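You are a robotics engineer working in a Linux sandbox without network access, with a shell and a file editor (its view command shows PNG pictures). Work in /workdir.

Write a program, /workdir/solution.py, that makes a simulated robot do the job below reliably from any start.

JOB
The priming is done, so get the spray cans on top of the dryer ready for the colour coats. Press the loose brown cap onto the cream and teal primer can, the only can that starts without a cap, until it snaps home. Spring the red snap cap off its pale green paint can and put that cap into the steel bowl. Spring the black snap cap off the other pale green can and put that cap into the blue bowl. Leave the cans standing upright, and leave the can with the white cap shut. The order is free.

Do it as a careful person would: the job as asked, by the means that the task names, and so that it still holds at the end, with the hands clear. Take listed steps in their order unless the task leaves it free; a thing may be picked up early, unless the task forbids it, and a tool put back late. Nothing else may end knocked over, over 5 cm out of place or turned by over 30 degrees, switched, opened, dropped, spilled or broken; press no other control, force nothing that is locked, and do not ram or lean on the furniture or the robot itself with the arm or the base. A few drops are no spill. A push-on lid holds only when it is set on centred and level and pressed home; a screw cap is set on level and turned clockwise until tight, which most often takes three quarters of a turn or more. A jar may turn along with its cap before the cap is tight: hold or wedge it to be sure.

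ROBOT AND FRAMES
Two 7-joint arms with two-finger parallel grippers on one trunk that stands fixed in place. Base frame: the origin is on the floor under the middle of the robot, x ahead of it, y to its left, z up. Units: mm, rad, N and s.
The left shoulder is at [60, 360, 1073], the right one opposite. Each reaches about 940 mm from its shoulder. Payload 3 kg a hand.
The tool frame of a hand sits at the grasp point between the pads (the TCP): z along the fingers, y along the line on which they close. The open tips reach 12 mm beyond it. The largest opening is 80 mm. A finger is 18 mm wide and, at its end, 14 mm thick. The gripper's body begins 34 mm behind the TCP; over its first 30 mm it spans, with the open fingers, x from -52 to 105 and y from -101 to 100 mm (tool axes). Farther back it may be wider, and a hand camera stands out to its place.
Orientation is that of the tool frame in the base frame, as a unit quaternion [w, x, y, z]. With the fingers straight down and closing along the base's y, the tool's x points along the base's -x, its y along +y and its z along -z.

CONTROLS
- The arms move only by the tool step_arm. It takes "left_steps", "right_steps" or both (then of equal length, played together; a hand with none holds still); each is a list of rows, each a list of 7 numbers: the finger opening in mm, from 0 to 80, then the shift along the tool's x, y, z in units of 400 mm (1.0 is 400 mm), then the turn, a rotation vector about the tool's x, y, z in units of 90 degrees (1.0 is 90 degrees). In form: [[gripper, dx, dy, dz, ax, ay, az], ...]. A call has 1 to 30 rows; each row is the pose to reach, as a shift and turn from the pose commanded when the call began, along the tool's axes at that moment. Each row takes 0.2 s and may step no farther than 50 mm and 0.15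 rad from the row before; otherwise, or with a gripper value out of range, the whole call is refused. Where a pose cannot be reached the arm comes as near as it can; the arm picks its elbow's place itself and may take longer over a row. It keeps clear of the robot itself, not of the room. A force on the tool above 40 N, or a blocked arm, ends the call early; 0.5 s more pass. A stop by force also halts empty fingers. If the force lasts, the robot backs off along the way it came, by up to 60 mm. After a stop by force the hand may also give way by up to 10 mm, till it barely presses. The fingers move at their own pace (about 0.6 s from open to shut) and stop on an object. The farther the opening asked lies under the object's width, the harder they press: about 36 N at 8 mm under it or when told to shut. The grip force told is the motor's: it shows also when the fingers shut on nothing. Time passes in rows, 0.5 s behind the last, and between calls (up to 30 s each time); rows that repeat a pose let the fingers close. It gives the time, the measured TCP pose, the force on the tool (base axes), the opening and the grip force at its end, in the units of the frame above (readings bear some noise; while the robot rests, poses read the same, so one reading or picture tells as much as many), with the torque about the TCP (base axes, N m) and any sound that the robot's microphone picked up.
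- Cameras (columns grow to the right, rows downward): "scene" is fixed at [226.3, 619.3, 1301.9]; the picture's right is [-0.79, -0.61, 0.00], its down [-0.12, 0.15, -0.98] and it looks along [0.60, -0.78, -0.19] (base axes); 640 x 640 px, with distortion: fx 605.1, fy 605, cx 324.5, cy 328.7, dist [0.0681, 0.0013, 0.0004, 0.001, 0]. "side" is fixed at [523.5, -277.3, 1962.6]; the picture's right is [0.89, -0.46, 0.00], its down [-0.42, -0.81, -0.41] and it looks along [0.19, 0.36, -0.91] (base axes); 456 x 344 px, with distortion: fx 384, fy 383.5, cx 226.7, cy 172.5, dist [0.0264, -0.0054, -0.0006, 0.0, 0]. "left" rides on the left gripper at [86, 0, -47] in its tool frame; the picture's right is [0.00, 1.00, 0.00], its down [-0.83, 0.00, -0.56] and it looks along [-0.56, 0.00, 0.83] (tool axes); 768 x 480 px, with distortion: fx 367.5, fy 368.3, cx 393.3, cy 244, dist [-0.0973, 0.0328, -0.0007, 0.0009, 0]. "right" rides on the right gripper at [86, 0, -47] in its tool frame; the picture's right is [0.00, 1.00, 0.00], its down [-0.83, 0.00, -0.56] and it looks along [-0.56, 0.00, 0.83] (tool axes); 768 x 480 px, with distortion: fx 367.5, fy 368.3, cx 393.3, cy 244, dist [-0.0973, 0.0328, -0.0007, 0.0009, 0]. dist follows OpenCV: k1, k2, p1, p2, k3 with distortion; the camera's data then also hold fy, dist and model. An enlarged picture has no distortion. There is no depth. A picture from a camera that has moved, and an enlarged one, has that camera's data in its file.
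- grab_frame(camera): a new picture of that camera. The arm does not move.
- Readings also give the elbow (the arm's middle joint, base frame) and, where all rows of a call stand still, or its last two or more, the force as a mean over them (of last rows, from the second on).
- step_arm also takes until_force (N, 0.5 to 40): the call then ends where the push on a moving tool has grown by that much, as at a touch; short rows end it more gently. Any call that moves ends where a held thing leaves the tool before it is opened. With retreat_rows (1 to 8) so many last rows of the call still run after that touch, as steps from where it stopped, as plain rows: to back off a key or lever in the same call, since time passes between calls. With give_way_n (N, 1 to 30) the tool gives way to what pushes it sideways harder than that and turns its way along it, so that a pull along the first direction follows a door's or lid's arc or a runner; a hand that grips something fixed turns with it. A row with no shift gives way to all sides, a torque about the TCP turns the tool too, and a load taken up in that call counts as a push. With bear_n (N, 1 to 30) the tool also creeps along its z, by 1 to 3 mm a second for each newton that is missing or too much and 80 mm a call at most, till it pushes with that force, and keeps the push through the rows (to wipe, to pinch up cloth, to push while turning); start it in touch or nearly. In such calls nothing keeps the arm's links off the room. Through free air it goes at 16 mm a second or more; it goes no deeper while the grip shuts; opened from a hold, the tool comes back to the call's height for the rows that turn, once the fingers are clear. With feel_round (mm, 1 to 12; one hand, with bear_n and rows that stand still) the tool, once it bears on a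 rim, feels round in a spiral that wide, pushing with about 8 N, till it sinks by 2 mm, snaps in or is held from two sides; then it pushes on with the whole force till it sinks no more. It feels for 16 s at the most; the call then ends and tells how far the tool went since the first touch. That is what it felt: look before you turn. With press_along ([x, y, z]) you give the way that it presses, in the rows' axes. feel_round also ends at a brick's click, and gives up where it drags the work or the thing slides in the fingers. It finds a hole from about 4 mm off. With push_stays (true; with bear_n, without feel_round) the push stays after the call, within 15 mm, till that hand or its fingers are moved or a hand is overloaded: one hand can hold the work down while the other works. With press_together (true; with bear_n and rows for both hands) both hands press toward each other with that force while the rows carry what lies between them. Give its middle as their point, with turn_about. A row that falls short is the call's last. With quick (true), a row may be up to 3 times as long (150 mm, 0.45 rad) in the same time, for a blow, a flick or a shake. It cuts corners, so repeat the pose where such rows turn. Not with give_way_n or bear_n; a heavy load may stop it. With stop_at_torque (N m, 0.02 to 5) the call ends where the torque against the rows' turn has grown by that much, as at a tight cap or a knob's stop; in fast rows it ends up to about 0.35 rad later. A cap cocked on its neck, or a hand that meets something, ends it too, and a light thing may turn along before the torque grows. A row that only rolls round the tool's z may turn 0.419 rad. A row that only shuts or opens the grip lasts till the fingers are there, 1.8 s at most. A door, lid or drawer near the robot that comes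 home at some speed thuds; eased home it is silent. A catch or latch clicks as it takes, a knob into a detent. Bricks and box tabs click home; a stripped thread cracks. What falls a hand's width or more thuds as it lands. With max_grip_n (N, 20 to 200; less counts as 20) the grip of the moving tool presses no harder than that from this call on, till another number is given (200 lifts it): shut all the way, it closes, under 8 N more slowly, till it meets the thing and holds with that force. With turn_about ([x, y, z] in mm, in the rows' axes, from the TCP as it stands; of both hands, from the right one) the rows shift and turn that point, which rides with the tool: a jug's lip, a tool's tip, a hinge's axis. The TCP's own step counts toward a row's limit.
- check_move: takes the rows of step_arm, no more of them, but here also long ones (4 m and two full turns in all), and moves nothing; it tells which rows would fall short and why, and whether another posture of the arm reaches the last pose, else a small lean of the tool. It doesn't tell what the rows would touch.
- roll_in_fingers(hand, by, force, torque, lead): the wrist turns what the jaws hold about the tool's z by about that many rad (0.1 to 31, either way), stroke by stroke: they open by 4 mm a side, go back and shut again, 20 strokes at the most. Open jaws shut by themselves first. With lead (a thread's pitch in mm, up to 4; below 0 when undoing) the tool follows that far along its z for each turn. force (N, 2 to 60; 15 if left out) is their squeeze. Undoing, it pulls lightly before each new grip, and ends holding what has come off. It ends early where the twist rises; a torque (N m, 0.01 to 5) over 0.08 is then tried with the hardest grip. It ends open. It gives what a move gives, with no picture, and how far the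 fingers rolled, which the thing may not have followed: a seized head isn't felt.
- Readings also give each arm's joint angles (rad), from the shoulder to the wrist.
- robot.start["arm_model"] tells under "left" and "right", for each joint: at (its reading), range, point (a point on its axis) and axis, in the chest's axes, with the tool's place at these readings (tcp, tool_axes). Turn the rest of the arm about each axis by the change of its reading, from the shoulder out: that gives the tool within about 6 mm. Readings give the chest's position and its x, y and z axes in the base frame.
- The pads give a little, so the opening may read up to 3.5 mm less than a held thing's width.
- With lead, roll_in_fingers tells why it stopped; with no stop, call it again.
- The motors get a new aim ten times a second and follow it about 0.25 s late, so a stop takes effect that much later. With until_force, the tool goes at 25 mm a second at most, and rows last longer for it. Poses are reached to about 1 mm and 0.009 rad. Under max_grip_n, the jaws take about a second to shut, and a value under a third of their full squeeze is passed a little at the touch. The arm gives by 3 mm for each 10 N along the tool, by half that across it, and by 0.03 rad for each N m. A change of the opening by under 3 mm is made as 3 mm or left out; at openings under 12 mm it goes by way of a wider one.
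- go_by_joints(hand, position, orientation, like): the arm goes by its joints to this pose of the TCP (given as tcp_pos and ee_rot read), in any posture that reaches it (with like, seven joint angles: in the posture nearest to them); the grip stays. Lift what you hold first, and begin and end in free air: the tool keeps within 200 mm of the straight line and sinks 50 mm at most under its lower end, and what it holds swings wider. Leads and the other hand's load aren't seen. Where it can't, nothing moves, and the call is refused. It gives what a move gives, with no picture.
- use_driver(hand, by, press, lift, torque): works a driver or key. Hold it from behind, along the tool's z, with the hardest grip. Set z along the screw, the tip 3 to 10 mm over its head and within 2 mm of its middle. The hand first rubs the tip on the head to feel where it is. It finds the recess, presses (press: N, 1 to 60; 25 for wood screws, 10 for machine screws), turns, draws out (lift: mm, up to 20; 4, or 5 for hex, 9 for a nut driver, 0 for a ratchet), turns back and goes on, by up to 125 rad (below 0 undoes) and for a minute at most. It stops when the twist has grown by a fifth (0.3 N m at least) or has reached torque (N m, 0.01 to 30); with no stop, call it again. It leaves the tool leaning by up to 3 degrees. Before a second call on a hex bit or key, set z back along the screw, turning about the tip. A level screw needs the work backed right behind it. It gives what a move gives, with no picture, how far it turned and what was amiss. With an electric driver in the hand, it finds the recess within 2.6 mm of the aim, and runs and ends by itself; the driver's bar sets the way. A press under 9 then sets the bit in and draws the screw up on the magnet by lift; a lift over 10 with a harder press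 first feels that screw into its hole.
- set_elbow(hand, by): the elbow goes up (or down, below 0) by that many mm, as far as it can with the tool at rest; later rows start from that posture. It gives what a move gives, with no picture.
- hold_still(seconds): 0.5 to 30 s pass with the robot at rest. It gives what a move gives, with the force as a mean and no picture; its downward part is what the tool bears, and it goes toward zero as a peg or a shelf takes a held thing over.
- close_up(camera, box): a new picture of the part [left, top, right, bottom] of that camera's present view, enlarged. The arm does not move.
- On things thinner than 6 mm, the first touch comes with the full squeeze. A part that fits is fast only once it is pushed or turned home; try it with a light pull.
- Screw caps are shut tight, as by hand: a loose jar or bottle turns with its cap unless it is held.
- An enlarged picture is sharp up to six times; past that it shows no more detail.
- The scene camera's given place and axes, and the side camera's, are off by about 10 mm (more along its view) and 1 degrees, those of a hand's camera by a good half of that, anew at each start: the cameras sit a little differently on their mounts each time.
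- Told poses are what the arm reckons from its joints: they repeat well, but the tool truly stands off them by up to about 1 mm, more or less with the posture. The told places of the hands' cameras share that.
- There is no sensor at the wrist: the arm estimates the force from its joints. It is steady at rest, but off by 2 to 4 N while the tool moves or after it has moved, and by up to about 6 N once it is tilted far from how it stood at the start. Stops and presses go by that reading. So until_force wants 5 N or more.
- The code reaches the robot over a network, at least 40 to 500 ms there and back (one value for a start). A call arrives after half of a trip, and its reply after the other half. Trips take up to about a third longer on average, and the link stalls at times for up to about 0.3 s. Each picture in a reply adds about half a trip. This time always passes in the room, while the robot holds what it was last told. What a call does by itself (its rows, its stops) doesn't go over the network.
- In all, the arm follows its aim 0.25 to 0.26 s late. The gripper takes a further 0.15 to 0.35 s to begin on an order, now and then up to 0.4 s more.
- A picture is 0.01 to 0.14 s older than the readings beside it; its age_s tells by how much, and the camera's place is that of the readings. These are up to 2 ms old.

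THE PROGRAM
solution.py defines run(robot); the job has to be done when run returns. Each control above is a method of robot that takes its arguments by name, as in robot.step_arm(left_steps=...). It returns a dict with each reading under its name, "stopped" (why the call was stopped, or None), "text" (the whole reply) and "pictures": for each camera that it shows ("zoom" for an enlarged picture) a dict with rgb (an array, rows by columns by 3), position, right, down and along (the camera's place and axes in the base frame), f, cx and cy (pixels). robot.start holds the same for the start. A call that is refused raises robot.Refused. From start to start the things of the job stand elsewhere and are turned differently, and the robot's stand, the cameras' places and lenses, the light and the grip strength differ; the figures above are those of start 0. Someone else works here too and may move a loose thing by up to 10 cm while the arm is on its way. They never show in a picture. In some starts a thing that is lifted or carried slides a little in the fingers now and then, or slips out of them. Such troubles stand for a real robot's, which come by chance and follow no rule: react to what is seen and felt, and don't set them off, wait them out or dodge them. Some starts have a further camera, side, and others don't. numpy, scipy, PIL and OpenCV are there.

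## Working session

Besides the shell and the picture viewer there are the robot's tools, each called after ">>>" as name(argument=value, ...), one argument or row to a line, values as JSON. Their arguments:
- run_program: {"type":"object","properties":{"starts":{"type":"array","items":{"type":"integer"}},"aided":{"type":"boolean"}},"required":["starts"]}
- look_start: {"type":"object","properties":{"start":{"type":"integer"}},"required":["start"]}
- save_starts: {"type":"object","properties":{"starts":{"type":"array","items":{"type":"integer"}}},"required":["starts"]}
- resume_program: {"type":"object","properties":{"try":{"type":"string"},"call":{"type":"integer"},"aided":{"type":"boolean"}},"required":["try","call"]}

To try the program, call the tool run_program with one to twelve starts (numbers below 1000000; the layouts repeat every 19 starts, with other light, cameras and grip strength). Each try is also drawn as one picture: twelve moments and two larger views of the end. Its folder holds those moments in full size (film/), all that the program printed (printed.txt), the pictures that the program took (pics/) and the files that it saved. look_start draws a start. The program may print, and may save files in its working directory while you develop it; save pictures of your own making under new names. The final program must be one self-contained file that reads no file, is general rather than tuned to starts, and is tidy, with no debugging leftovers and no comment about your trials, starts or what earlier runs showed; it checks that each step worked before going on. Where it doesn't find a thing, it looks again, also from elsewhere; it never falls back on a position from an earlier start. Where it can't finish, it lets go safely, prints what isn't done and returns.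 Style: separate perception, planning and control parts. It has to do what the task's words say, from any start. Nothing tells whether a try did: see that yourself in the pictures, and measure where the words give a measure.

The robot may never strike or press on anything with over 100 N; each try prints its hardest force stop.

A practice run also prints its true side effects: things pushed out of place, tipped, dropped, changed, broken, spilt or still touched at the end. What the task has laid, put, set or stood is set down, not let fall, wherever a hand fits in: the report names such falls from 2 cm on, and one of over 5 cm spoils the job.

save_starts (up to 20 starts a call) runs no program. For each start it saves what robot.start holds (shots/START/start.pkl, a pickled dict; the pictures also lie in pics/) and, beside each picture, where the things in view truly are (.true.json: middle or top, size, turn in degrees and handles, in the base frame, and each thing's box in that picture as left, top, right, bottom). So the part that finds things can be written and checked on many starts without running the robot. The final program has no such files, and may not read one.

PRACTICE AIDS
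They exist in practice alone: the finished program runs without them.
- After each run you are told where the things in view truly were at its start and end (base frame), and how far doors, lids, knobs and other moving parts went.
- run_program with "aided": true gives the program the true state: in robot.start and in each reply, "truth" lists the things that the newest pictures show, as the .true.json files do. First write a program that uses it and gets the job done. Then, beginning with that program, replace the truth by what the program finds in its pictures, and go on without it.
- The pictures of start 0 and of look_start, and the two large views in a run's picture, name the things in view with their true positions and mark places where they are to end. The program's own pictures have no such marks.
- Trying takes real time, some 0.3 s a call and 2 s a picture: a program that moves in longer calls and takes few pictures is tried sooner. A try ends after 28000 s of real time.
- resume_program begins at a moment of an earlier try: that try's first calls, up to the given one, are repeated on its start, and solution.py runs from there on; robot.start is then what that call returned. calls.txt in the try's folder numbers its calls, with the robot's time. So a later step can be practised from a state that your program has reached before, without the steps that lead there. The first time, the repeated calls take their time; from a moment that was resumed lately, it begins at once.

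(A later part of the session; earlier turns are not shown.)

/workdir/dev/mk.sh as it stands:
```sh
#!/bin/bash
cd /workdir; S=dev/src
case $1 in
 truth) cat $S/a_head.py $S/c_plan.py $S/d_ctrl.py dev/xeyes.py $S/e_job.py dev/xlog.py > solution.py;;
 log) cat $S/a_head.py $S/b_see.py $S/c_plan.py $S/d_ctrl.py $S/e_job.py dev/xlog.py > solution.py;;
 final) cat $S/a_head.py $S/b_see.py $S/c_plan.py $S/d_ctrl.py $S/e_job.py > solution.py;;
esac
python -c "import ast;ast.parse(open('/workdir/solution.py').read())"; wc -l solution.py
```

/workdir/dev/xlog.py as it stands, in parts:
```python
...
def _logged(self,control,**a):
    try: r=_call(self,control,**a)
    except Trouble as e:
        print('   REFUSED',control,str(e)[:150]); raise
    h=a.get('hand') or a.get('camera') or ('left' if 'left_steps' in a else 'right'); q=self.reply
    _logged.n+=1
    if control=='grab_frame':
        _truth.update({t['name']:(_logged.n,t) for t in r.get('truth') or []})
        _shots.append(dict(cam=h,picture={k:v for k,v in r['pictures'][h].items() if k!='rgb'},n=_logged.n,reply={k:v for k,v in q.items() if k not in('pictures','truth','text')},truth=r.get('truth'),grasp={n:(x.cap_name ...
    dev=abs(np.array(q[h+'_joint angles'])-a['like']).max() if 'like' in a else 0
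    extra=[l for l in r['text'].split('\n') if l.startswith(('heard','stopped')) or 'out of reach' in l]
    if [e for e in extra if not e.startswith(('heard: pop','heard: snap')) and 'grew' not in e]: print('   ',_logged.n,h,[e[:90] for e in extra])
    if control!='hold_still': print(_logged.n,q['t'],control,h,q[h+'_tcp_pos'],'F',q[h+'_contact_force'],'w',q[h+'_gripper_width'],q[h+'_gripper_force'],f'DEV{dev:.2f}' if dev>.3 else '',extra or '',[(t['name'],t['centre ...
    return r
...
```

```bash
cd /workdir && cat dev/src/a_head.py dev/src/d_ctrl.py
```

```text
"""Caps the primer can, springs the caps off the two paint cans and puts them into their bowls.

Parts: what is known of the things, geometry, perception, planning, control, and the job itself.
Lengths are in mm and angles in rad, in the robot's base frame unless said otherwise.
"""
from dataclasses import dataclass, field, replace
from functools import cache, cached_property

import cv2
import numpy as np
from scipy.ndimage import maximum_filter1d
from scipy.spatial.transform import Rotation

# ======================================================================================
# The things and the room
# ======================================================================================

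TOP = 910.0                                    # height of the dryer's top
CAN_RADIUS, CAP_RADIUS, CAP_HEIGHT = 33.0, 32.5, 48.0
CAP_REACH = 41.0                               # radius of the ball round a cap
BOWL_RADIUS, BOWL_FOOT, BOWL_FLOOR = 85.0, 62.0, 4.0
SHOULDER = {"primer": 150.0, "red": 182.0, "black": 150.0, "white": 157.0}  # where a cap's rim sits
BOWL_HEIGHT = {"steel": 51.0, "blue": 56.0}
BOWL_FOR = {"red": "steel", "black": "blue"}

# Boxes (x from, to, y from, to, z from, to) in the dryer's frame, which has its origin under the
# front right corner of the top.
DRYER_DEPTH, DRYER_WIDTH = 610.0, 655.0
FURNITURE = np.array([
    (0, 900, 0, 655, 0, TOP),                  # dryer
    (618, 900, 0, 655, 0, 960),                # its console, foot
    (632, 900, 0, 655, 0, 1022),               # its console, head
    (602, 900, 70, 340, 935, 995),             # the console's knobs
    (100, 900, -600, -20, 0, 2500),            # side wall
    (150, 300, -30, 5, 1280, 1420),            # hygrometer on that wall
    (450, 900, -30, 770, 1480, 2500),          # wall cabinet
    (-60, 900, 680, 1400, 0, 970),             # washer
    (70, 900, 810, 1400, 0, 1270),             # bottles on the washer, front
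    (320, 900, 668, 1400, 0, 1260),            # bottles on the washer, back
    (160, 370, 690, 970, 0, 1065),             # heap of cloth on the washer
    (220, 330, 610, 700, 930, 985),            # its corner that hangs over the dryer
], float)
CAN_LAYER = np.array([(90, 610, 0, 655, 0, TOP + 230)], float)     # wherever a can might stand
FLAT_AREA = np.array([(135, 60), (560, 590)], float)               # where things may be set down


class Trouble(Exception):
    """A step could not be done or did not work."""


class Slip(Trouble):
    """A cap has left the hand."""


@dataclass
class Dryer:
    """Where the dryer stands: the front right corner of its top, and its turn."""
    corner: np.ndarray
    yaw: float

    def to_own(self, points):
        return (points - [*self.corner, 0.0]) @ rot_z(self.yaw)

    def to_base(self, points):
        return points @ rot_z(self.yaw).T + [*self.corner, 0.0]


@dataclass
class Cap:
    """A cap's middle, and its axis, which points to the closed end."""
    middle: np.ndarray
    axis: np.ndarray

    def seen_from(self, place, axes):
        return Cap((self.middle - place) @ axes, self.axis @ axes)

    def carried_by(self, place, axes):
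        return Cap(place + axes @ self.middle, axes @ self.axis)

    @property
    def tilt(self):
        """Of a cap in a tool's frame: the tool's tilt at which the cap is upright."""
        return np.arctan2(self.axis[0], -self.axis[2])


@dataclass
class World:
    """What is believed about the things on the dryer. Caps go by the names of their cans."""
    dryer: Dryer
    cans: dict = field(default_factory=dict)       # name -> xy
    bowls: dict = field(default_factory=dict)      # name -> xy
    caps: dict = field(default_factory=dict)       # name -> Cap, for those that lie loose
    capped: set = field(default_factory=lambda: {"red", "black", "white"})     # the cans that have their caps on
    fast: set = field(default_factory=lambda: {"red", "black", "white"})       # and surely have them snapped home

    def without(self, cans=(), bowls=(), caps=()):
        kept = [{name: thing for name, thing in things.items() if name not in names}
                for things, names in ((self.cans, cans), (self.bowls, bowls), (self.caps, caps))]
        return World(self.dryer, *kept, self.capped - set(caps), self.fast - set(caps))

    def room(self, xy):
        """How far places on the top are from the nearest thing."""
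        things = ([(p, CAN_RADIUS) for p in self.cans.values()] + [(p, BOWL_RADIUS) for p in self.bowls.values()]
                  + [(cap.middle[:2], CAP_REACH) for cap in self.caps.values()])
        return np.min([norm(xy - place) - radius for place, radius in things or [(0.0, 0.0)]], 0)

    def moved(self, cans):
        return replace(self, cans={**self.cans, **cans})

    def seat(self, name):
        """A cap as it sits on its can."""
        return Cap(above(self.cans[name], SHOULDER[name] + CAP_HEIGHT / 2), UP)

    def cap(self, name):
        return self.seat(name) if name in self.capped else self.caps[name]

    def knows(self, name):
        """Whether a cap, its can and its bowl have all been found."""
        found = name in self.cans and (name in self.capped or name in self.caps)
        return found and (name not in BOWL_FOR or BOWL_FOR[name] in self.bowls)

    def is_to_spring(self, name):
        return name in self.capped and name in BOWL_FOR

    def is_done(self, name):
        if name not in BOWL_FOR:
            return name in self.fast
        return self.knows(name) and norm(self.cap(name).middle - above(self.bowls[BOWL_FOR[name]], 28)) < 50


# ======================================================================================
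# Geometry
# ======================================================================================

UP = np.array([0.0, 0.0, 1.0])


def _matrices(angle, entries):
    angle = np.asarray(angle, float)
    cells = entries(np.cos(angle), np.sin(angle), np.ones_like(angle), np.zeros_like(angle))
    return np.stack(cells, -1).reshape(angle.shape + (3, 3))


def rot_x(angle):
    return _matrices(angle, lambda c, s, one, nil: [one, nil, nil, nil, c, -s, nil, s, c])


def rot_y(angle):
    return _matrices(angle, lambda c, s, one, nil: [c, nil, s, nil, one, nil, -s, nil, c])


def rot_z(angle):
    return _matrices(angle, lambda c, s, one, nil: [c, -s, nil, s, c, nil, nil, nil, one])


def turn(rotations, vectors):
    return np.einsum("...ij,...j->...i", rotations, vectors)


def wrap(angle, low=-np.pi):
    return (angle - low) % (2 * np.pi) + low


def heading(angle):
    return np.stack([np.cos(angle), np.sin(angle), np.zeros_like(angle)], -1)


def above(xy, height):
    """The point that high over the dryer's top."""
    return np.array([xy[0], xy[1], TOP + height])


def tool_axes(yaw, tilt):
    """Fingers down and the camera towards yaw; then the fingers swung towards yaw by tilt."""
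    return rot_z(yaw) @ rot_y(-np.asarray(tilt)) @ np.diag([1.0, -1.0, -1.0])


def norm(vectors):
    return np.sqrt(np.einsum("...i,...i->...", vectors, vectors))


# ======================================================================================
# Control
# ======================================================================================

OPEN, SHUT = 80.0, 0.0
HELD_WIDTHS = (42.0, 70.0)     # what the opening reads on a can or a cap, which gives
TOUCH = 8.0                    # N
HARDEST_PUSH = 33.0            # N
ARM_GIVE = 0.3                 # mm for each N


class Hand:
    """Moves one arm and keeps its newest readings."""

    def __init__(self, rig, name):
        self.rig, self.name = rig, name
        self.arm = Arm(name, rig.robot.start)
        self.opening = OPEN
        self.cap_name = self.grasp = None      # the cap that it carries, and how that lies in the tool's frame
        self.way_out = []                      # while it is down among the things: the gate and the entry
        self.lookout = None                    # the number of the lookout at which it stands

    def reading(self, what):
        return np.array(self.rig.reply[f"{self.name}_{what}"], float)

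    @property
    def place(self):
        return self.reading("tcp_pos")

    @property
    def axes(self):
        return Rotation.from_quat(np.roll(self.reading("ee_rot"), -1)).as_matrix()

    @property
    def posture(self):
        return self.reading("joint angles")

    @property
    def lift(self):
        """The upward force on the tool."""
        return self.reading("contact_force")[2]

    @property
    def width(self):
        return self.reading("gripper_width")

    @property
    def holds(self):
        return self.opening == SHUT and HELD_WIDTHS[0] < self.width < HELD_WIDTHS[1]

    def balls(self):
        return self.arm.balls(self.posture, self.grasp)

    def feel(self, by, step=20.0, axes=None, rest=0, **options):
        """Shifts the tool in a straight line, step mm a row; tells why it was stopped, if it was."""
        now = self.axes
        along = now.T @ np.asarray(by, float)
        about = np.zeros(3) if axes is None else Rotation.from_matrix(now.T @ axes).as_rotvec()
        count = int(np.clip(np.ceil(max(norm(along) / step, norm(about) / 0.06)), 1, 30 - rest))
        shares = [*(np.arange(1, count + 1) / count), *[1.0] * rest]
        rows = [[self.opening, *(along * share / 400).tolist(), *(about * share / (np.pi / 2)).tolist()]
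                for share in shares]
        stopped = self.rig.call("step_arm", **{f"{self.name}_steps": rows}, **options)["stopped"]
        self.check_cap(stopped)
        return stopped

    def move_to(self, place, **how):
        stopped = self.feel(place - self.place, **how)
        if stopped or norm(place - self.place) > 8:
            raise Trouble(f"the {self.name} hand was {stopped or 'stopped short'}")

    def check_cap(self, stopped):
        if self.grasp and stopped:
            self.rig.call("hold_still", seconds=1.0)
        if self.grasp and not self.holds:
            name, self.cap_name, self.grasp = self.cap_name, None, None
            raise Slip(f"the {name} can's cap slipped out of the {self.name} hand")

    def grip(self):
        self.opening = SHUT
        self.feel(np.zeros(3), rest=5)
        if not self.holds:
            raise Trouble(f"the {self.name} hand did not get a grip")

    def release(self):
        self.opening, self.cap_name, self.grasp = OPEN, None, None
        self.feel(np.zeros(3), rest=4)

    def swing(self, goal, longest=0.65):
        """Follows the straight line in joint space to a posture, in short pieces; tells whether it kept to it."""
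        start = self.posture
        for posture in np.linspace(start, goal, int(abs(goal - start).max() / longest) + 2)[1:]:
            place, axes = self.arm.pose(posture)
            try:
                reply = self.rig.call("go_by_joints", hand=self.name, position=place.tolist(), like=posture.tolist(),
                                      orientation=np.roll(Rotation.from_matrix(axes).as_quat(), 1).tolist())
            except Trouble:
                return longest > 0.2 and self.swing(posture, longest / 3) and self.swing(goal)
            self.check_cap(reply["stopped"])
            if reply["stopped"]:
                raise Trouble(f"the {self.name} arm was {reply['stopped']}")
            if abs(self.posture - posture).max() > 0.3:
                return False
        return True


class Rig:
    """The robot: its two hands, its newest reply, and what it has heard."""

    def __init__(self, robot):
        self.robot, self.reply, self.heard = robot, robot.start, ""
        self.hands = {name: Hand(self, name) for name in ("left", "right")}

    def other(self, hand):
        return self.hands["left" if hand.name == "right" else "right"]

    def call(self, control, **arguments):
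        try:
            reply = getattr(self.robot, control)(**arguments)
        except self.robot.Refused as refusal:
            raise Trouble(f"{control} was refused: {refusal}") from None
        if "left_tcp_pos" in reply:
            self.reply = reply
        self.heard += " ".join(line for line in reply["text"].splitlines() if line.startswith("heard"))
        return reply
```

```bash
cd /workdir && cat dev/src/e_job.py
```

```text
# ======================================================================================
# The job
# ======================================================================================

CAN_LIFT = 8.0                 # a can is carried this high
STRAYED = 42.0                 # a can that was moved farther than this is put back
ROUNDS = 14
STEPS = {"red": "the red cap is not in the steel bowl", "black": "the black cap is not in the blue bowl",
         "primer": "the brown cap is not snapped onto the primer can"}


class Job:
    """Works through the caps one by one. Between two rounds both hands are empty and at their lookouts."""

    def __init__(self, robot):
        self.rig = Rig(robot)
        self.hands = list(self.rig.hands.values())
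        self.planner = Planner([hand.arm for hand in self.hands])
        self.eyes = Eyes(self.rig)
        self.world = None
        self.homes = {}                        # where the cans stood that have been moved aside

    # ---- moving about ----

    def space(self, hand):
        return Space(hand.arm, self.world, self.rig.other(hand).balls(), hand.grasp)

    def travel(self, hand, goal):
        """Swings the arm to a posture, or at least to its pose, keeping over the cans."""
        hand.lookout = None
        for _ in range(0 if hand.way_out else 6):
            path = replace(self.space(hand), aloft=True).route(hand.posture, goal, self.planner.rng)
            if path is None:
                break
            if all(hand.swing(posture) for posture in path) or norm(hand.place - hand.arm.pose(goal)[0]) < 4:
                return
        raise Trouble(f"the {hand.name} arm found no free path")

    def go_to_lookout(self, hand, number=0):
        if hand.lookout != number:
            family = lookouts(hand.arm, self.world.dryer, number)
            self.travel(hand, self.planner.posture_aloft(self.space(hand), family))
            hand.lookout = number

    def way_is_clear(self, hand, family, reach):
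        """Whether the hand gets to the reach's pose from where it stands, with things as they are now."""
        place, axes, back = family.pose(reach)
        planned_place, planned_axes = hand.arm.pose(reach.posture)
        if norm(place - planned_place) > 20 or Rotation.from_matrix(axes.T @ planned_axes).magnitude() > 0.12:
            return False
        space = self.space(hand)
        down, gets_down = hand.arm.slide(hand.posture, place + back - hand.place)
        onward, gets_on = hand.arm.slide(down[-1], -back)
        return (gets_down[-1] and gets_on[-1] and space.gap(down).min() >= 0
                and family.near(space).gap(onward).min() >= min(reach.gap, 14) - 5)

    def approach(self, hand, poses, plan=None):
        """Brings a hand to the entry of one of the poses() and returns that pose's place. It looks on the way,
        and plans anew if things have moved."""
        sought = set()
        for _ in range(6):
            reach = plan() if plan else self.planner.reach(self.space(hand), poses())
            try:
                self.travel(hand, reach.gate)
                gone = self.look(*self.hands) - sought
                for _ in range(4):
                    if gone or not self.way_is_clear(hand, poses(), reach):
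                        break
                    place, axes, back = poses().pose(reach)
                    arrived = hand.way_out and norm(place + back - hand.place) < 4
                    hand.way_out = hand.way_out or [hand.place]
                    hand.move_to(place + back, step=14, axes=axes, rest=1)
                    if arrived:
                        hand.way_out.append(hand.place)
                        return place
                    gone = self.look(hand) - sought
            except Slip:
                raise
            except Trouble:
                self.planner.shunned.append(reach)
                raise
            self.withdraw(hand)
            if gone and gone & self.survey([hand], gone):
                raise Trouble("a thing has gone from its place")
            sought |= gone
        raise Trouble(f"the {hand.name} hand could not get to {poses().title}")

    def enter(self, hand, place):
        """The last stretch, which ends at once if the hand meets something."""
        hand.feel(place - hand.place, step=5, until_force=TOUCH)
        if norm(place - hand.place) > 5:
            raise Trouble(f"the {hand.name} hand met something on its way in")

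    def back_off(self, hand):
        if len(hand.way_out) > 1:
            hand.move_to(hand.way_out[-1], step=10)
            hand.way_out.pop()

    def withdraw(self, hand):
        self.back_off(hand)
        if hand.way_out:
            rise = self.planner.rise(self.space(hand), hand.posture)
            hand.move_to(hand.way_out[0] if rise is None else hand.arm.pose(rise[-1])[0], step=14)
            hand.way_out.pop()

    # ---- looking ----

    def look(self, *hands):
        return self.eyes.follow(self.world, [self.eyes.view(hand) for hand in hands])

    def views_from(self, hands, numbers):
        views = []
        for hand in hands:
            for number in numbers:
                for _ in attempts(self.go_to_lookout, [(hand, number)]):
                    views.append(self.eyes.view(hand))
            self.go_to_lookout(hand)
        return views

    def survey(self, hands, wanted=frozenset(THINGS)):
        """Looks at the whole top, and from more lookouts while something is not made out. Tells what is missing."""
        views, missing = [], set()
        for number in range(len(LOOKOUTS)):
            views += self.views_from(hands, [number])
            missing = self.eyes.take_stock(self.world, views)
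            if not missing & wanted:
                break
        return missing

    def get_ready(self):
        """Finds the dryer, if need be from higher up, and then calibrates the cameras on the things on it."""
        views = []
        for _ in range(3):
            views += [self.eyes.view(hand) for hand in self.hands]
            dryer = self.eyes.find_dryer(views)
            if dryer:
                break
            for hand in self.hands:
                hand.move_to(hand.place + [-40, 0, 30])
        else:
            raise Trouble("the dryer was not found")
        self.world = World(dryer)
        for hand in sorted(self.hands, key=lambda hand: -hand.place[2]):
            self.go_to_lookout(hand)
        self.eyes.calibrate(self.world, self.views_from(self.hands, range(len(LOOKOUTS))))

    # ---- handling things ----

    def grip_can(self, hand, name, plan):
        self.enter(hand, self.approach(hand, lambda: side_grips(hand.arm, self.world, name), plan))
        hand.grip()
        across = hand.axes[:2, 1]
        self.world.cans[name] = self.world.cans[name] + across * (across @ (hand.place[:2] - self.world.cans[name]))

    def move_can(self, name, goal):
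        """Carries a can just over the top to goal, and stands it there."""
        hand = self.rig.hands[self.planner.best_can_move(self.world, name, goal).arm.name]
        self.grip_can(hand, name, lambda: self.planner.can_move(self.space(hand), name, goal))
        stood, start = self.world.cans[name], hand.place
        if not is_free_path(self.world, name, goal):
            raise Trouble(f"the {name} can's way is no longer free")
        self.homes.setdefault(name, stood)
        try:
            hand.move_to(start + CAN_LIFT * UP, step=3)
            hand.move_to(start + [*(goal - stood), CAN_LIFT], step=6, rest=1)
        finally:
            hand.feel((start[2] - 1 - hand.place[2]) * UP, step=2, rest=1, until_force=TOUCH)
            self.world.cans[name] = stood + (hand.place - start)[:2]
            hand.way_out[-1] += hand.place - start
        hand.release()
        self.withdraw(hand)
        self.go_to_lookout(hand)

    def grip_cap(self, hand, name, tilt):
        """Shuts the fingers on a cap, and tells how it lies between them."""
        self.enter(hand, self.approach(hand, lambda: cap_grips(self.world, name, tilt)))
        grasp = self.world.cap(name).seen_from(hand.place, hand.axes)
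        hand.grip()
        return Cap(grasp.middle * [1, 0, 1], grasp.axis)

    def take(self, hand, name, grasp):
        hand.cap_name, hand.grasp = name, grasp
        self.world = self.world.without(caps=[name])
        self.withdraw(hand)

    def pull_free(self, hand, name):
        """Pulls a gripped cap straight up until it pops or shows itself to be loose."""
        start, slack = hand.place[2], hand.lift
        self.world.fast.discard(name)
        self.rig.heard = ""
        for _ in range(16):
            stopped = hand.feel(4 * UP, step=1.5)
            pull = slack - hand.lift
            if hand.holds and ("pop" in self.rig.heard or hand.place[2] > start + 20 and pull < 6):
                return
            if stopped or pull > HARDEST_PUSH or not hand.holds or not self.rig.other(hand).holds:
                break
        hand.feel((start - hand.place[2]) * UP, step=2, until_force=TOUCH + abs(slack - hand.lift))
        raise Trouble(f"the {name} cap did not come off")

    def spring_off(self, hand, name, tilt):
        """One hand holds the can down while the other pulls its cap off."""
        holder = self.rig.other(hand)
        self.grip_can(holder, name,
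                      lambda: self.planner.hold(self.space(holder), name, cap_grips(self.world, name, tilt))[0])
        grasp = self.grip_cap(hand, name, tilt)
        self.pull_free(hand, name)
        self.take(hand, name, grasp)
        holder.release()
        self.back_off(holder)
        aside = replace(self.space(hand), other=holder.arm.balls(holder.arm.slide(holder.posture, 200 * UP)[0][-1]))
        self.travel(hand, self.planner.posture_aloft(aside, waiting_places(self.world, grasp.tilt)))
        self.withdraw(holder)
        self.go_to_lookout(holder)

    def set_down(self, hand, poses):
        """Lowers the carried cap until it touches, and lets it go."""
        place = self.approach(hand, poses)
        self.enter(hand, place + 10 * UP)
        hand.feel(place - 4 * UP - hand.place, step=1.5, until_force=6.0)
        self.world.caps[hand.cap_name] = hand.grasp.carried_by(hand.place, hand.axes)
        hand.release()
        self.withdraw(hand)

    def put_aside(self, hand):
        self.set_down(hand, lambda: cap_drops("a free place", spot_for_cap(self.world), 0.0, hand.grasp, 40.0))

    def push_home(self, hand):
        """Presses a gripped cap down, a little harder each time, until it snaps; then takes the load off."""
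        slack = hand.lift
        for _ in range(16):
            if "snap" in self.rig.heard or hand.lift - slack > HARDEST_PUSH or hand.feel(-3 * UP, step=1.5):
                break
        hand.feel(max(0.0, ARM_GIVE * (hand.lift - slack)) * UP, step=3)

    def press_on(self, hand):
        """Sets the carried cap on its can and presses it home. If it does not snap, it is aimed afresh."""
        name = hand.cap_name
        for _ in range(3):
            place = self.approach(hand, lambda: cap_presses(self.world, name, hand.grasp))
            self.rig.heard = ""
            try:
                self.enter(hand, place + 8 * UP)
                self.push_home(hand)
            finally:
                if "snap" in self.rig.heard:
                    self.world.capped.add(name)
                    self.world.fast.add(name)
                    hand.release()
            self.withdraw(hand)
            if name in self.world.fast:
                return
        raise Trouble(f"the {name} can's cap did not snap home")

    def carry_out(self, plan):
        for name, goal in plan.moves.items():
            self.move_can(name, goal)
        hand, name = self.rig.hands[plan.arm.name], plan.name
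        if self.world.is_to_spring(name):
            self.spring_off(hand, name, plan.tilt)
        else:
            self.take(hand, name, self.grip_cap(hand, name, plan.tilt))
        if not plan.to_goal:
            self.put_aside(hand)
        elif name in BOWL_FOR:
            self.set_down(hand, lambda: deliveries(self.world, name, hand.grasp))
        else:
            self.press_on(hand)
        self.go_to_lookout(hand)

    def let_go(self):
        """After trouble: empties both hands safely and takes them back to their lookouts."""
        lowest_last = sorted(self.hands, key=lambda hand: -hand.place[2])
        for step in (self.open_unless_carrying, self.withdraw, self.empty_hand, self.go_to_lookout):
            list(attempts(step, [(hand,) for hand in lowest_last * 2]))

    def open_unless_carrying(self, hand):
        if hand.opening == SHUT and not hand.grasp:
            hand.release()

    def empty_hand(self, hand):
        if hand.grasp:
            self.go_to_lookout(self.rig.other(hand))
            self.put_aside(hand)
        self.open_unless_carrying(hand)
        self.withdraw(hand)

    # ---- the whole ----

    def undone(self):
        return [name for name in STEPS if self.world is None or not self.world.is_done(name)]

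    def strayed(self):
        return [name for name, home in self.homes.items() if norm(self.world.cans[name] - home) > STRAYED]

    def next_plan(self):
        """The paint caps go first, since cans without caps leave more room."""
        for names in (BOWL_FOR, ["primer"]):
            names = [name for name in names if name in self.undone() and self.world.knows(name)]
            plan = best_of(attempts(self.planner.plan, [(self.world, name) for name in names]))
            if plan:
                return plan
        return None

    def work(self):
        self.get_ready()
        fruitless = 0
        for _ in range(ROUNDS):
            try:
                self.survey(self.hands)
                plan = self.next_plan()
                fruitless += plan is None
                if plan:
                    self.carry_out(plan)
                elif not self.strayed() and (not self.undone() or fruitless > 2):
                    return
                for name in self.strayed()[::-1] if plan is None or plan.to_goal else []:
                    self.move_can(name, self.homes[name])
            except Trouble as trouble:
                print(f"Trouble: {trouble}.")
                self.let_go()

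    def report(self):
        left = [STEPS[name] for name in self.undone()] + [f"the {name} can is out of place" for name in self.strayed()]
        print(f"Not done: {'; '.join(left)}." if left else "The job is done.")


def run(robot):
    job = Job(robot)
    try:
        job.work()
    except Trouble as trouble:
        print(f"Trouble: {trouble}.")
    job.report()
```

```bash
cd /workdir && sed -i "s/'grew' not in e/'as was asked' not in e/" dev/xlog.py && dev/mk.sh log && cat dev/src/b_see.py | head -320
```

```text
1956 solution.py
# ======================================================================================
# Perception
# ======================================================================================

# Colours as ranges of log brightness, tint (green to red) and warmth (blue to yellow), against the dryer's white.
ANY = (-9.0, 9.0)
COLOURS = {
    "red": (ANY, (0.5, 9.0), ANY),
    "brown": ((-1.8, -0.2), (0.11, 0.42), (0.1, 9.0)),
    "black": ((-9.0, -1.35), (-0.08, 0.08), ANY),
    "green": ((-1.5, 9.0), (-0.3, -0.06), (0.0, 9.0)),
    "teal": ((-9.0, -0.2), (-9.0, -0.1), (-0.16, 0.16)),
    "slate": ((-9.0, -0.2), (-0.26, -0.05), (-9.0, 0.07)),
    "blue": (ANY, (-9.0, -0.11), (-9.0, 0.02)),
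    "cream": ((-1.3, 9.0), (-0.1, 0.015), (0.0, 9.0)),
    "drab": ((-9.0, -0.25), (-0.07, 0.08), (0.03, 9.0)),
    "grey": ((-1.7, -0.3), (-0.05, 0.07), ANY),
    "white": ((-0.7, 9.0), (-0.06, 0.04), ANY),
}
COLOUR_BLUR = np.array([0.3, 0.04, 0.08])
CAP_COLOUR = {"red": "red", "black": "black", "primer": "brown"}
FAINT_EDGE = 0.012             # change of the log brightness per pixel at which an edge counts half


class Wires:
    """A shape that is known by some of its edges, each a list of corners."""

    def __init__(self, edges, spacing):
        points, tangents = [], []
        for edge in edges:
            for corner, along in zip(edge, np.diff(edge, axis=0)):
                count = max(round(norm(along) / spacing), 1)
                points.append(corner + np.outer(np.arange(count) + 0.5, along / count))
                tangents.append(np.tile(along / norm(along), (count, 1)))
        self.wires = np.vstack(points), np.vstack(tangents)
        self.colours = ()

    def outline(self, eye):
        return self.wires


class Shape:
    """A body of revolution. Its profile lists, from the bottom up, radius, height and the colour from there on.
    Where the colour changes, a line shows. A hollow shape has no lid, and its rim is always in sight."""

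    def __init__(self, profile, hollow=False):
        profile = [(0, profile[0][1], profile[0][2] if hollow else None), *profile, (0, profile[-1][1], None)]
        self.radii, self.heights = np.array([point[:2] for point in profile], float).T
        self.widening, self.rise = np.diff(self.radii), np.diff(self.heights)
        self.bands, self.hollow = [point[2] for point in profile], hollow
        self.skin, self.normals, self.colours = self._skin()
        self.wires = self._ring(-2, np.linspace(0, 2 * np.pi, 40, endpoint=False)) if hollow else None

    def _skin(self, spacing=13.0):
        points, normals, colours = [], [], []
        for k, length in enumerate(np.hypot(self.widening, self.rise)[:-1 if self.hollow else None]):
            count = round(length / spacing)
            for share in (np.arange(count) + 0.5) / max(count, 1):
                radius = self.radii[k] + share * self.widening[k]
                outward = heading(np.linspace(0, 2 * np.pi, int(2 * np.pi * radius / spacing) + 1, endpoint=False))
                points.append(radius * outward + (self.heights[k] + share * self.rise[k]) * UP)
                normals.append((self.rise[k] * outward - self.widening[k] * UP) / length)
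                colours += [self.bands[k] or ""] * len(outward)
        return np.vstack(points), np.vstack(normals), np.array(colours)

    def _ring(self, k, angles):
        return self.radii[k] * heading(angles) + self.heights[k] * UP, heading(angles + np.pi / 2)

    def outline(self, eye, spacing=4.0):
        """Points and tangents of the lines that are seen from eye, all in the shape's own frame."""
        leaning = self.rise * np.hypot(eye[0], eye[1])
        threshold = self.radii[:-1] * self.rise + self.widening * (eye[2] - self.heights[:-1])
        azimuth, lines = np.arctan2(eye[1], eye[0]), []
        for k in range(1, len(self.rise)):
            angles = np.linspace(0, 2 * np.pi, int(2 * np.pi * self.radii[k] / spacing), endpoint=False)
            below, over = (leaning[j] * np.cos(angles) > threshold[j] for j in (k - 1, k))
            shown = below | over if self.bands[k] != self.bands[k - 1] else below != over
            lines.append(self._ring(k, azimuth + angles[shown]))
            count = round(self.rise[k] / spacing)
            for side in (-1, 1) if count and abs(threshold[k]) < leaning[k] else ():
                outward = heading(azimuth + side * np.arccos(threshold[k] / leaning[k]))
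                along = self.widening[k] * outward + self.rise[k] * UP
                foot = self.radii[k] * outward + self.heights[k] * UP
                lines.append((foot + np.outer(np.arange(count) + 0.5, along / count),
                              np.tile(along / norm(along), (count, 1))))
        return tuple(np.vstack(part) for part in zip(*lines))


def cap_profile(name, rim):
    colour = CAP_COLOUR[name]
    return [(32.4, rim, colour), (32.1, rim + CAP_HEIGHT - 4.4, colour), (28.7, rim + CAP_HEIGHT, colour)]


@cache
def cap_shape(name):
    return Shape(cap_profile(name, -CAP_HEIGHT / 2))


@cache
def can_shape(name, capped):
    shoulder = SHOULDER[name]
    if name == "white":
        return Shape([(28, 0, None), (28.8, 68, "slate"), (28.8, shoulder, "white"), (27.4, 205, "white")])
    body, band = ("cream", "teal") if name == "primer" else ("green", "drab")
    label = [(32.6, 0, body), (32.8, 26, band), (CAN_RADIUS, 65, body)]
    dome = [(33, 0), (30, 3), (25.5, 14.5), (15, 25), (14.8, 27.5), (6.7, 27.5), (6.7, 44)]
    return Shape(label + (cap_profile(name, shoulder) if capped else [(r, shoulder + z, None) for r, z in dome]))


@cache
def bowl_shape(name):
    return Shape([(68, 0, "blue" if name == "blue" else "grey"), (83.3, BOWL_HEIGHT[name], None)], hollow=True)


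DRYER_EDGES = Wires([[(615, 0, TOP), (4, 0, TOP), (4, 655, TOP), (615, 655, TOP), (615, 0, TOP)],
                     [(615, 3, TOP), (657, 3, 1015), (685, 3, 1015), (685, 654, 1015), (657, 654, 1015),
                      (615, 654, TOP)], [(657, 3, 1015), (657, 654, 1015)]], 20.0)
PAD_EDGES = Wires([np.array([(10, 38.9, 8.9), (10, 48.6, 8.9), (10, 48.6, -5.2), (-8.7, 48.6, -5.2),
                             (-8.7, 40.2, -5.2), (-8.7, 40.2, 0.5)]) * [1, side, 1] for side in (-1, 1)], 1.5)
FINGER_BALLS = np.array([(0, 6, 3, 13), (0, 8, -6, 13), (0, 17, -16, 14), (0, 26, -26, 15)])   # y from the pad's face


@dataclass
class Body:
    """A shape at a pose; once it has been judged, also how well it matches and how much of it was in sight."""
    shape: object
    place: np.ndarray
    axes: np.ndarray = field(default_factory=lambda: np.eye(3))
    match: float = 0.0
    seen: float = 0.0

    def moved(self, twist):
        return Body(self.shape, self.place + twist[:3], Rotation.from_rotvec(twist[3:]).as_matrix() @ self.axes)

    def placed(self, points):
        return self.place + points @ self.axes.T

    @property
    def trust(self):
        return self.match * min(1.0, 0.4 + 1.5 * self.seen)

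    def balls(self):
        return self.placed(self.shape.skin - 4 * self.shape.normals), np.full(len(self.shape.skin), 10.0)


def cap_body(name, cap):
    axes = rot_z(np.arctan2(cap.axis[1], cap.axis[0])) @ rot_y(np.arccos(cap.axis[2].clip(-1, 1)))
    return Body(cap_shape(name), cap.middle, axes)


@dataclass
class Camera:
    """What is learnt about a hand's camera: its shift and turn from the place that is told, and its white."""
    mount: np.ndarray = field(default_factory=lambda: np.zeros(6))
    white: np.ndarray = None
    placed: bool = False       # whether the shift has been found


class View:
    """A hand camera's picture, with that hand's state and the balls of the robot that may be in the way."""

    def __init__(self, picture, camera, hand, balls):
        self.picture, self.camera, self.hand, self.robot_balls = picture, camera, hand, balls
        self.place, self.axes = hand.place, hand.axes
        self.told_axes = np.column_stack([picture[key] for key in ("right", "down", "along")])
        self.size = np.array(picture["rgb"].shape[1::-1])
        self.rgb = cv2.GaussianBlur(picture["rgb"].astype(np.float32), (0, 0), 0.8)

    @property
    def eye(self):
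        return self.picture["position"] + self.told_axes @ self.camera.mount[:3]

    def project(self, points, nudge=0.0):
        """Pixels of points; nudge is added to the mount. Points behind the camera get pixels far outside."""
        picture, mount = self.picture, self.camera.mount + nudge
        own = (points - picture["position"]) @ self.told_axes - mount[:3]
        own = own @ Rotation.from_rotvec(mount[3:]).as_matrix()
        x, y = (np.where(own[..., 2] > 20, own[..., k] / own[..., 2].clip(20), 9).clip(-9, 9) for k in (0, 1))
        (k1, k2, p1, p2, k3), r2 = picture["dist"], np.minimum(x * x + y * y, 2.5)
        radial = 1 + r2 * (k1 + r2 * (k2 + r2 * k3))
        return np.stack([picture["cx"] + picture["f"] * (x * radial + 2 * p1 * x * y + p2 * (r2 + 2 * x * x)),
                         picture["cy"] + picture["fy"] * (y * radial + 2 * p2 * x * y + p1 * (r2 + 2 * y * y))], -1)

    def shows(self, pixels):
        return ((pixels > 3) & (pixels < self.size - 4)).all(-1)

    def at(self, image, pixels):
        columns, rows = np.moveaxis((pixels + 0.5).clip(0, self.size - 1).astype(int), -1, 0)
        return image[rows, columns]

    def directions(self, points, tangents, pixels):
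        along = self.project(points + 0.1 * tangents) - pixels
        return along / (norm(along)[..., None] + 1e-9)

    def depths(self, middles, radii):
        """A picture of how far off these balls are."""
        image = np.full(self.size[::-1], 1e4, np.float32)
        pixels, distances = self.project(middles), norm(middles - self.eye)
        sizes = self.picture["f"] * radii / np.maximum((middles - self.eye) @ self.told_axes[:, 2], radii)
        for k in np.argsort(-distances):
            cv2.circle(image, pixels[k].astype(int).tolist(), int(sizes[k]) + 1, float(distances[k]), -1)
        return image

    @cached_property
    def colouring(self):
        red, green, blue = np.moveaxis(np.log(self.rgb * 170 / self.camera.white + 25) - np.log(195), -1, 0)
        return np.stack([(red + green + blue) / 3, red - 1.5 * green + 0.5 * blue, green - blue], -1)

    @cached_property
    def slopes(self):
        return np.stack(np.gradient(cv2.GaussianBlur(np.log(self.rgb.mean(-1) + 25), (0, 0), 2.0))[::-1], -1)


@dataclass
class Sight:
    """A view as it serves to look for one thing: with a picture of how far off all that could hide it is."""
    view: View
    cover: np.ndarray = None

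    def shows(self, points, pixels):
        shown = self.view.shows(pixels)
        return shown if self.cover is None else shown & (self.view.at(self.cover, pixels) > norm(points - self.view.eye))

    def colour_match(self, body, shifts, colour):
        """For the body at each of these shifts: how many points that have this colour show it, and how many show."""
        shape = body.shape
        points = body.placed(shape.skin[shape.colours == colour]) + shifts[:, None]
        to_eye, pixels = self.view.eye - points, self.view.project(points)
        facing = (to_eye * (shape.normals[shape.colours == colour] @ body.axes.T)).sum(-1) > 0.2 * norm(to_eye)
        visible = self.shows(points, pixels) & (facing | shape.hollow)
        found, (low, high) = self.view.at(self.view.colouring, pixels), np.transpose(COLOURS[colour])
        likeness = (np.minimum(found - low, high - found) / COLOUR_BLUR + 0.5).clip(0, 1).prod(-1)
        return (likeness * visible).sum(-1), visible.sum(-1)

    def wire_match(self, body, shifts):
        """The same for the points of its wires and the edges along them."""
        points = body.placed(body.shape.wires[0]) + shifts[:, None]
        pixels = self.view.project(points)
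        along = self.view.directions(points, body.shape.wires[1] @ body.axes.T, pixels)
        slope, visible = self.view.at(self.view.slopes, pixels), self.shows(points, pixels)
        across, lengthwise = (along[..., ::-1] * [1, -1] * slope).sum(-1) ** 2, (along * slope).sum(-1) ** 2
        return (across / (across + 6 * lengthwise + FAINT_EDGE ** 2) * visible).sum(-1), visible.sum(-1)


class Trace:
    """The edges that are in sight near a body's outline: for each of its points, a few offsets and strengths."""

    def __init__(self, sight, body, reach):
        self.view = view = sight.view
        points, tangents = body.shape.outline(np.linalg.solve(body.axes, view.eye - body.place))
        pixels = view.project(body.placed(points))
        shown = sight.shows(body.placed(points), pixels)
        self.points, self.pixels, self.seen = points[shown], pixels[shown], shown.sum() / max(len(shown), 1)
        along = view.directions(body.placed(self.points), tangents[shown] @ body.axes.T, self.pixels)
        self.normals = along[:, ::-1] * [1, -1]
        scale = view.picture["f"] / norm(body.placed(self.points) - view.eye)
        self.slack = 0.8 + 0.45 * scale
        self.offsets, self.strengths = np.zeros((2, 0, 6))
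        if shown.any():
            self._find_edges(along, int(min(reach * scale.max(), 70)) + 5)

    def _find_edges(self, along, span):
        steps = np.arange(-span, span + 1.0)
        lines = self.pixels[:, None] + steps[:, None] * self.normals[:, None]
        left, middle, right = (cv2.remap(self.view.rgb, (lines + side * along[:, None]).astype(np.float32), None,
                                         cv2.INTER_LINEAR, borderMode=cv2.BORDER_REPLICATE) for side in (-2, 0, 2))
        across = (np.gradient((left + middle + right) / 3, axis=1) ** 2).mean(-1)
        lengthwise = (((right - left) / 4) ** 2).mean(-1)
        faint = (FAINT_EDGE * (middle.mean(-1) + 25)) ** 2
        strengths = across / (0.6 * across + 0.4 * maximum_filter1d(across, 7) + 3 * lengthwise + faint)
        before, peak, after = np.sqrt([across[:, :-2], across[:, 1:-1], across[:, 2:]])
        strengths = strengths[:, 1:-1] * (peak > before) * (peak >= after) * self.view.shows(lines[:, 1:-1])
        offsets = steps[1:-1] + ((after - before) / (2 * abs(2 * peak - before - after) + 1e-9)).clip(-0.5, 0.5)
        best = np.argsort(0.3 * abs(steps[1:-1]) / span - strengths, 1)[:, :6]
        self.offsets, self.strengths = np.take_along_axis(offsets, best, 1), np.take_along_axis(strengths, best, 1)

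    def shifts(self, body, nudge=0.0):
        """How far the outline's points move across it when the body is put there."""
        return ((self.view.project(body.placed(self.points), nudge) - self.pixels) * self.normals).sum(-1)


def fit_edges(traces, shifts, count, search):
    """The values that bring the outlines onto edges, and the share of them that then lies on edges.
    shifts(values) tells how each outline moves. The values, count of them, are expected to be about 1 in size."""
    offsets, strengths, slack = (np.concatenate([getattr(trace, part) for trace in traces])
                                 for part in ("offsets", "strengths", "slack"))
    values, rng = np.zeros(count), np.random.default_rng(0)
    if len(slack) < 8:
        return values, 0.0

    def pulls(misses, widths, points=slice(None)):
        return strengths[points] * np.exp(-0.5 * (misses / widths[points, None]) ** 2)

    rest = np.concatenate(shifts(values))
    slopes = np.column_stack([(np.concatenate(shifts(step)) - rest) / 0.05 for step in 0.05 * np.eye(count)])
    some = rng.permutation(len(slack))[:250]
    for spread in (1.0, 0.4, 0.15) * search:
        trials = values + spread * rng.normal(size=(60 * count ** 2, count))
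        trials[0] = values
        misses = offsets[some] - (rest[some] + trials @ slopes[some].T)[..., None]
        support = pulls(misses, slack + 0.1 * spread * norm(slopes), some).max(-1).mean(-1)
        values = trials[(support * np.exp(-0.02 * norm(trials) ** 2)).argmax()]
    for widening in (1.5, 1.0) if search else (4.0, 3.0, 2.5, 2.0, 1.5, 1.0, 1.0, 1.0):
        misses = offsets - np.concatenate(shifts(values))[:, None]
        pull = pulls(misses, slack * widening)
        miss = np.take_along_axis(misses, pull.argmax(1)[:, None], 1)[:, 0]
        weighted = slopes.T * (0.2 * pull.max(1) / slack ** 2)
        values = values + np.linalg.solve(weighted @ slopes + np.eye(count), weighted @ miss - values)
    return values, pulls(offsets - np.concatenate(shifts(values))[:, None], slack).max(1).mean()


def freedom(shifts, turns=()):
    """The twists by which a body may be off, from vectors of shift and of turn."""
    return np.array([[*shift, 0, 0, 0] for shift in shifts] + [[0, 0, 0, *axis] for axis in turns], float)


STANDING = freedom([(5, 0, 0), (0, 5, 0)])
LYING = freedom([(5, 0, 0), (0, 5, 0)], [0.2 * UP])
TUMBLED = freedom(5 * np.eye(3), 0.25 * np.eye(3)[:2])
DRYER_FREEDOM = freedom([(8, 0, 0), (0, 8, 0)], [0.015 * UP])
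```

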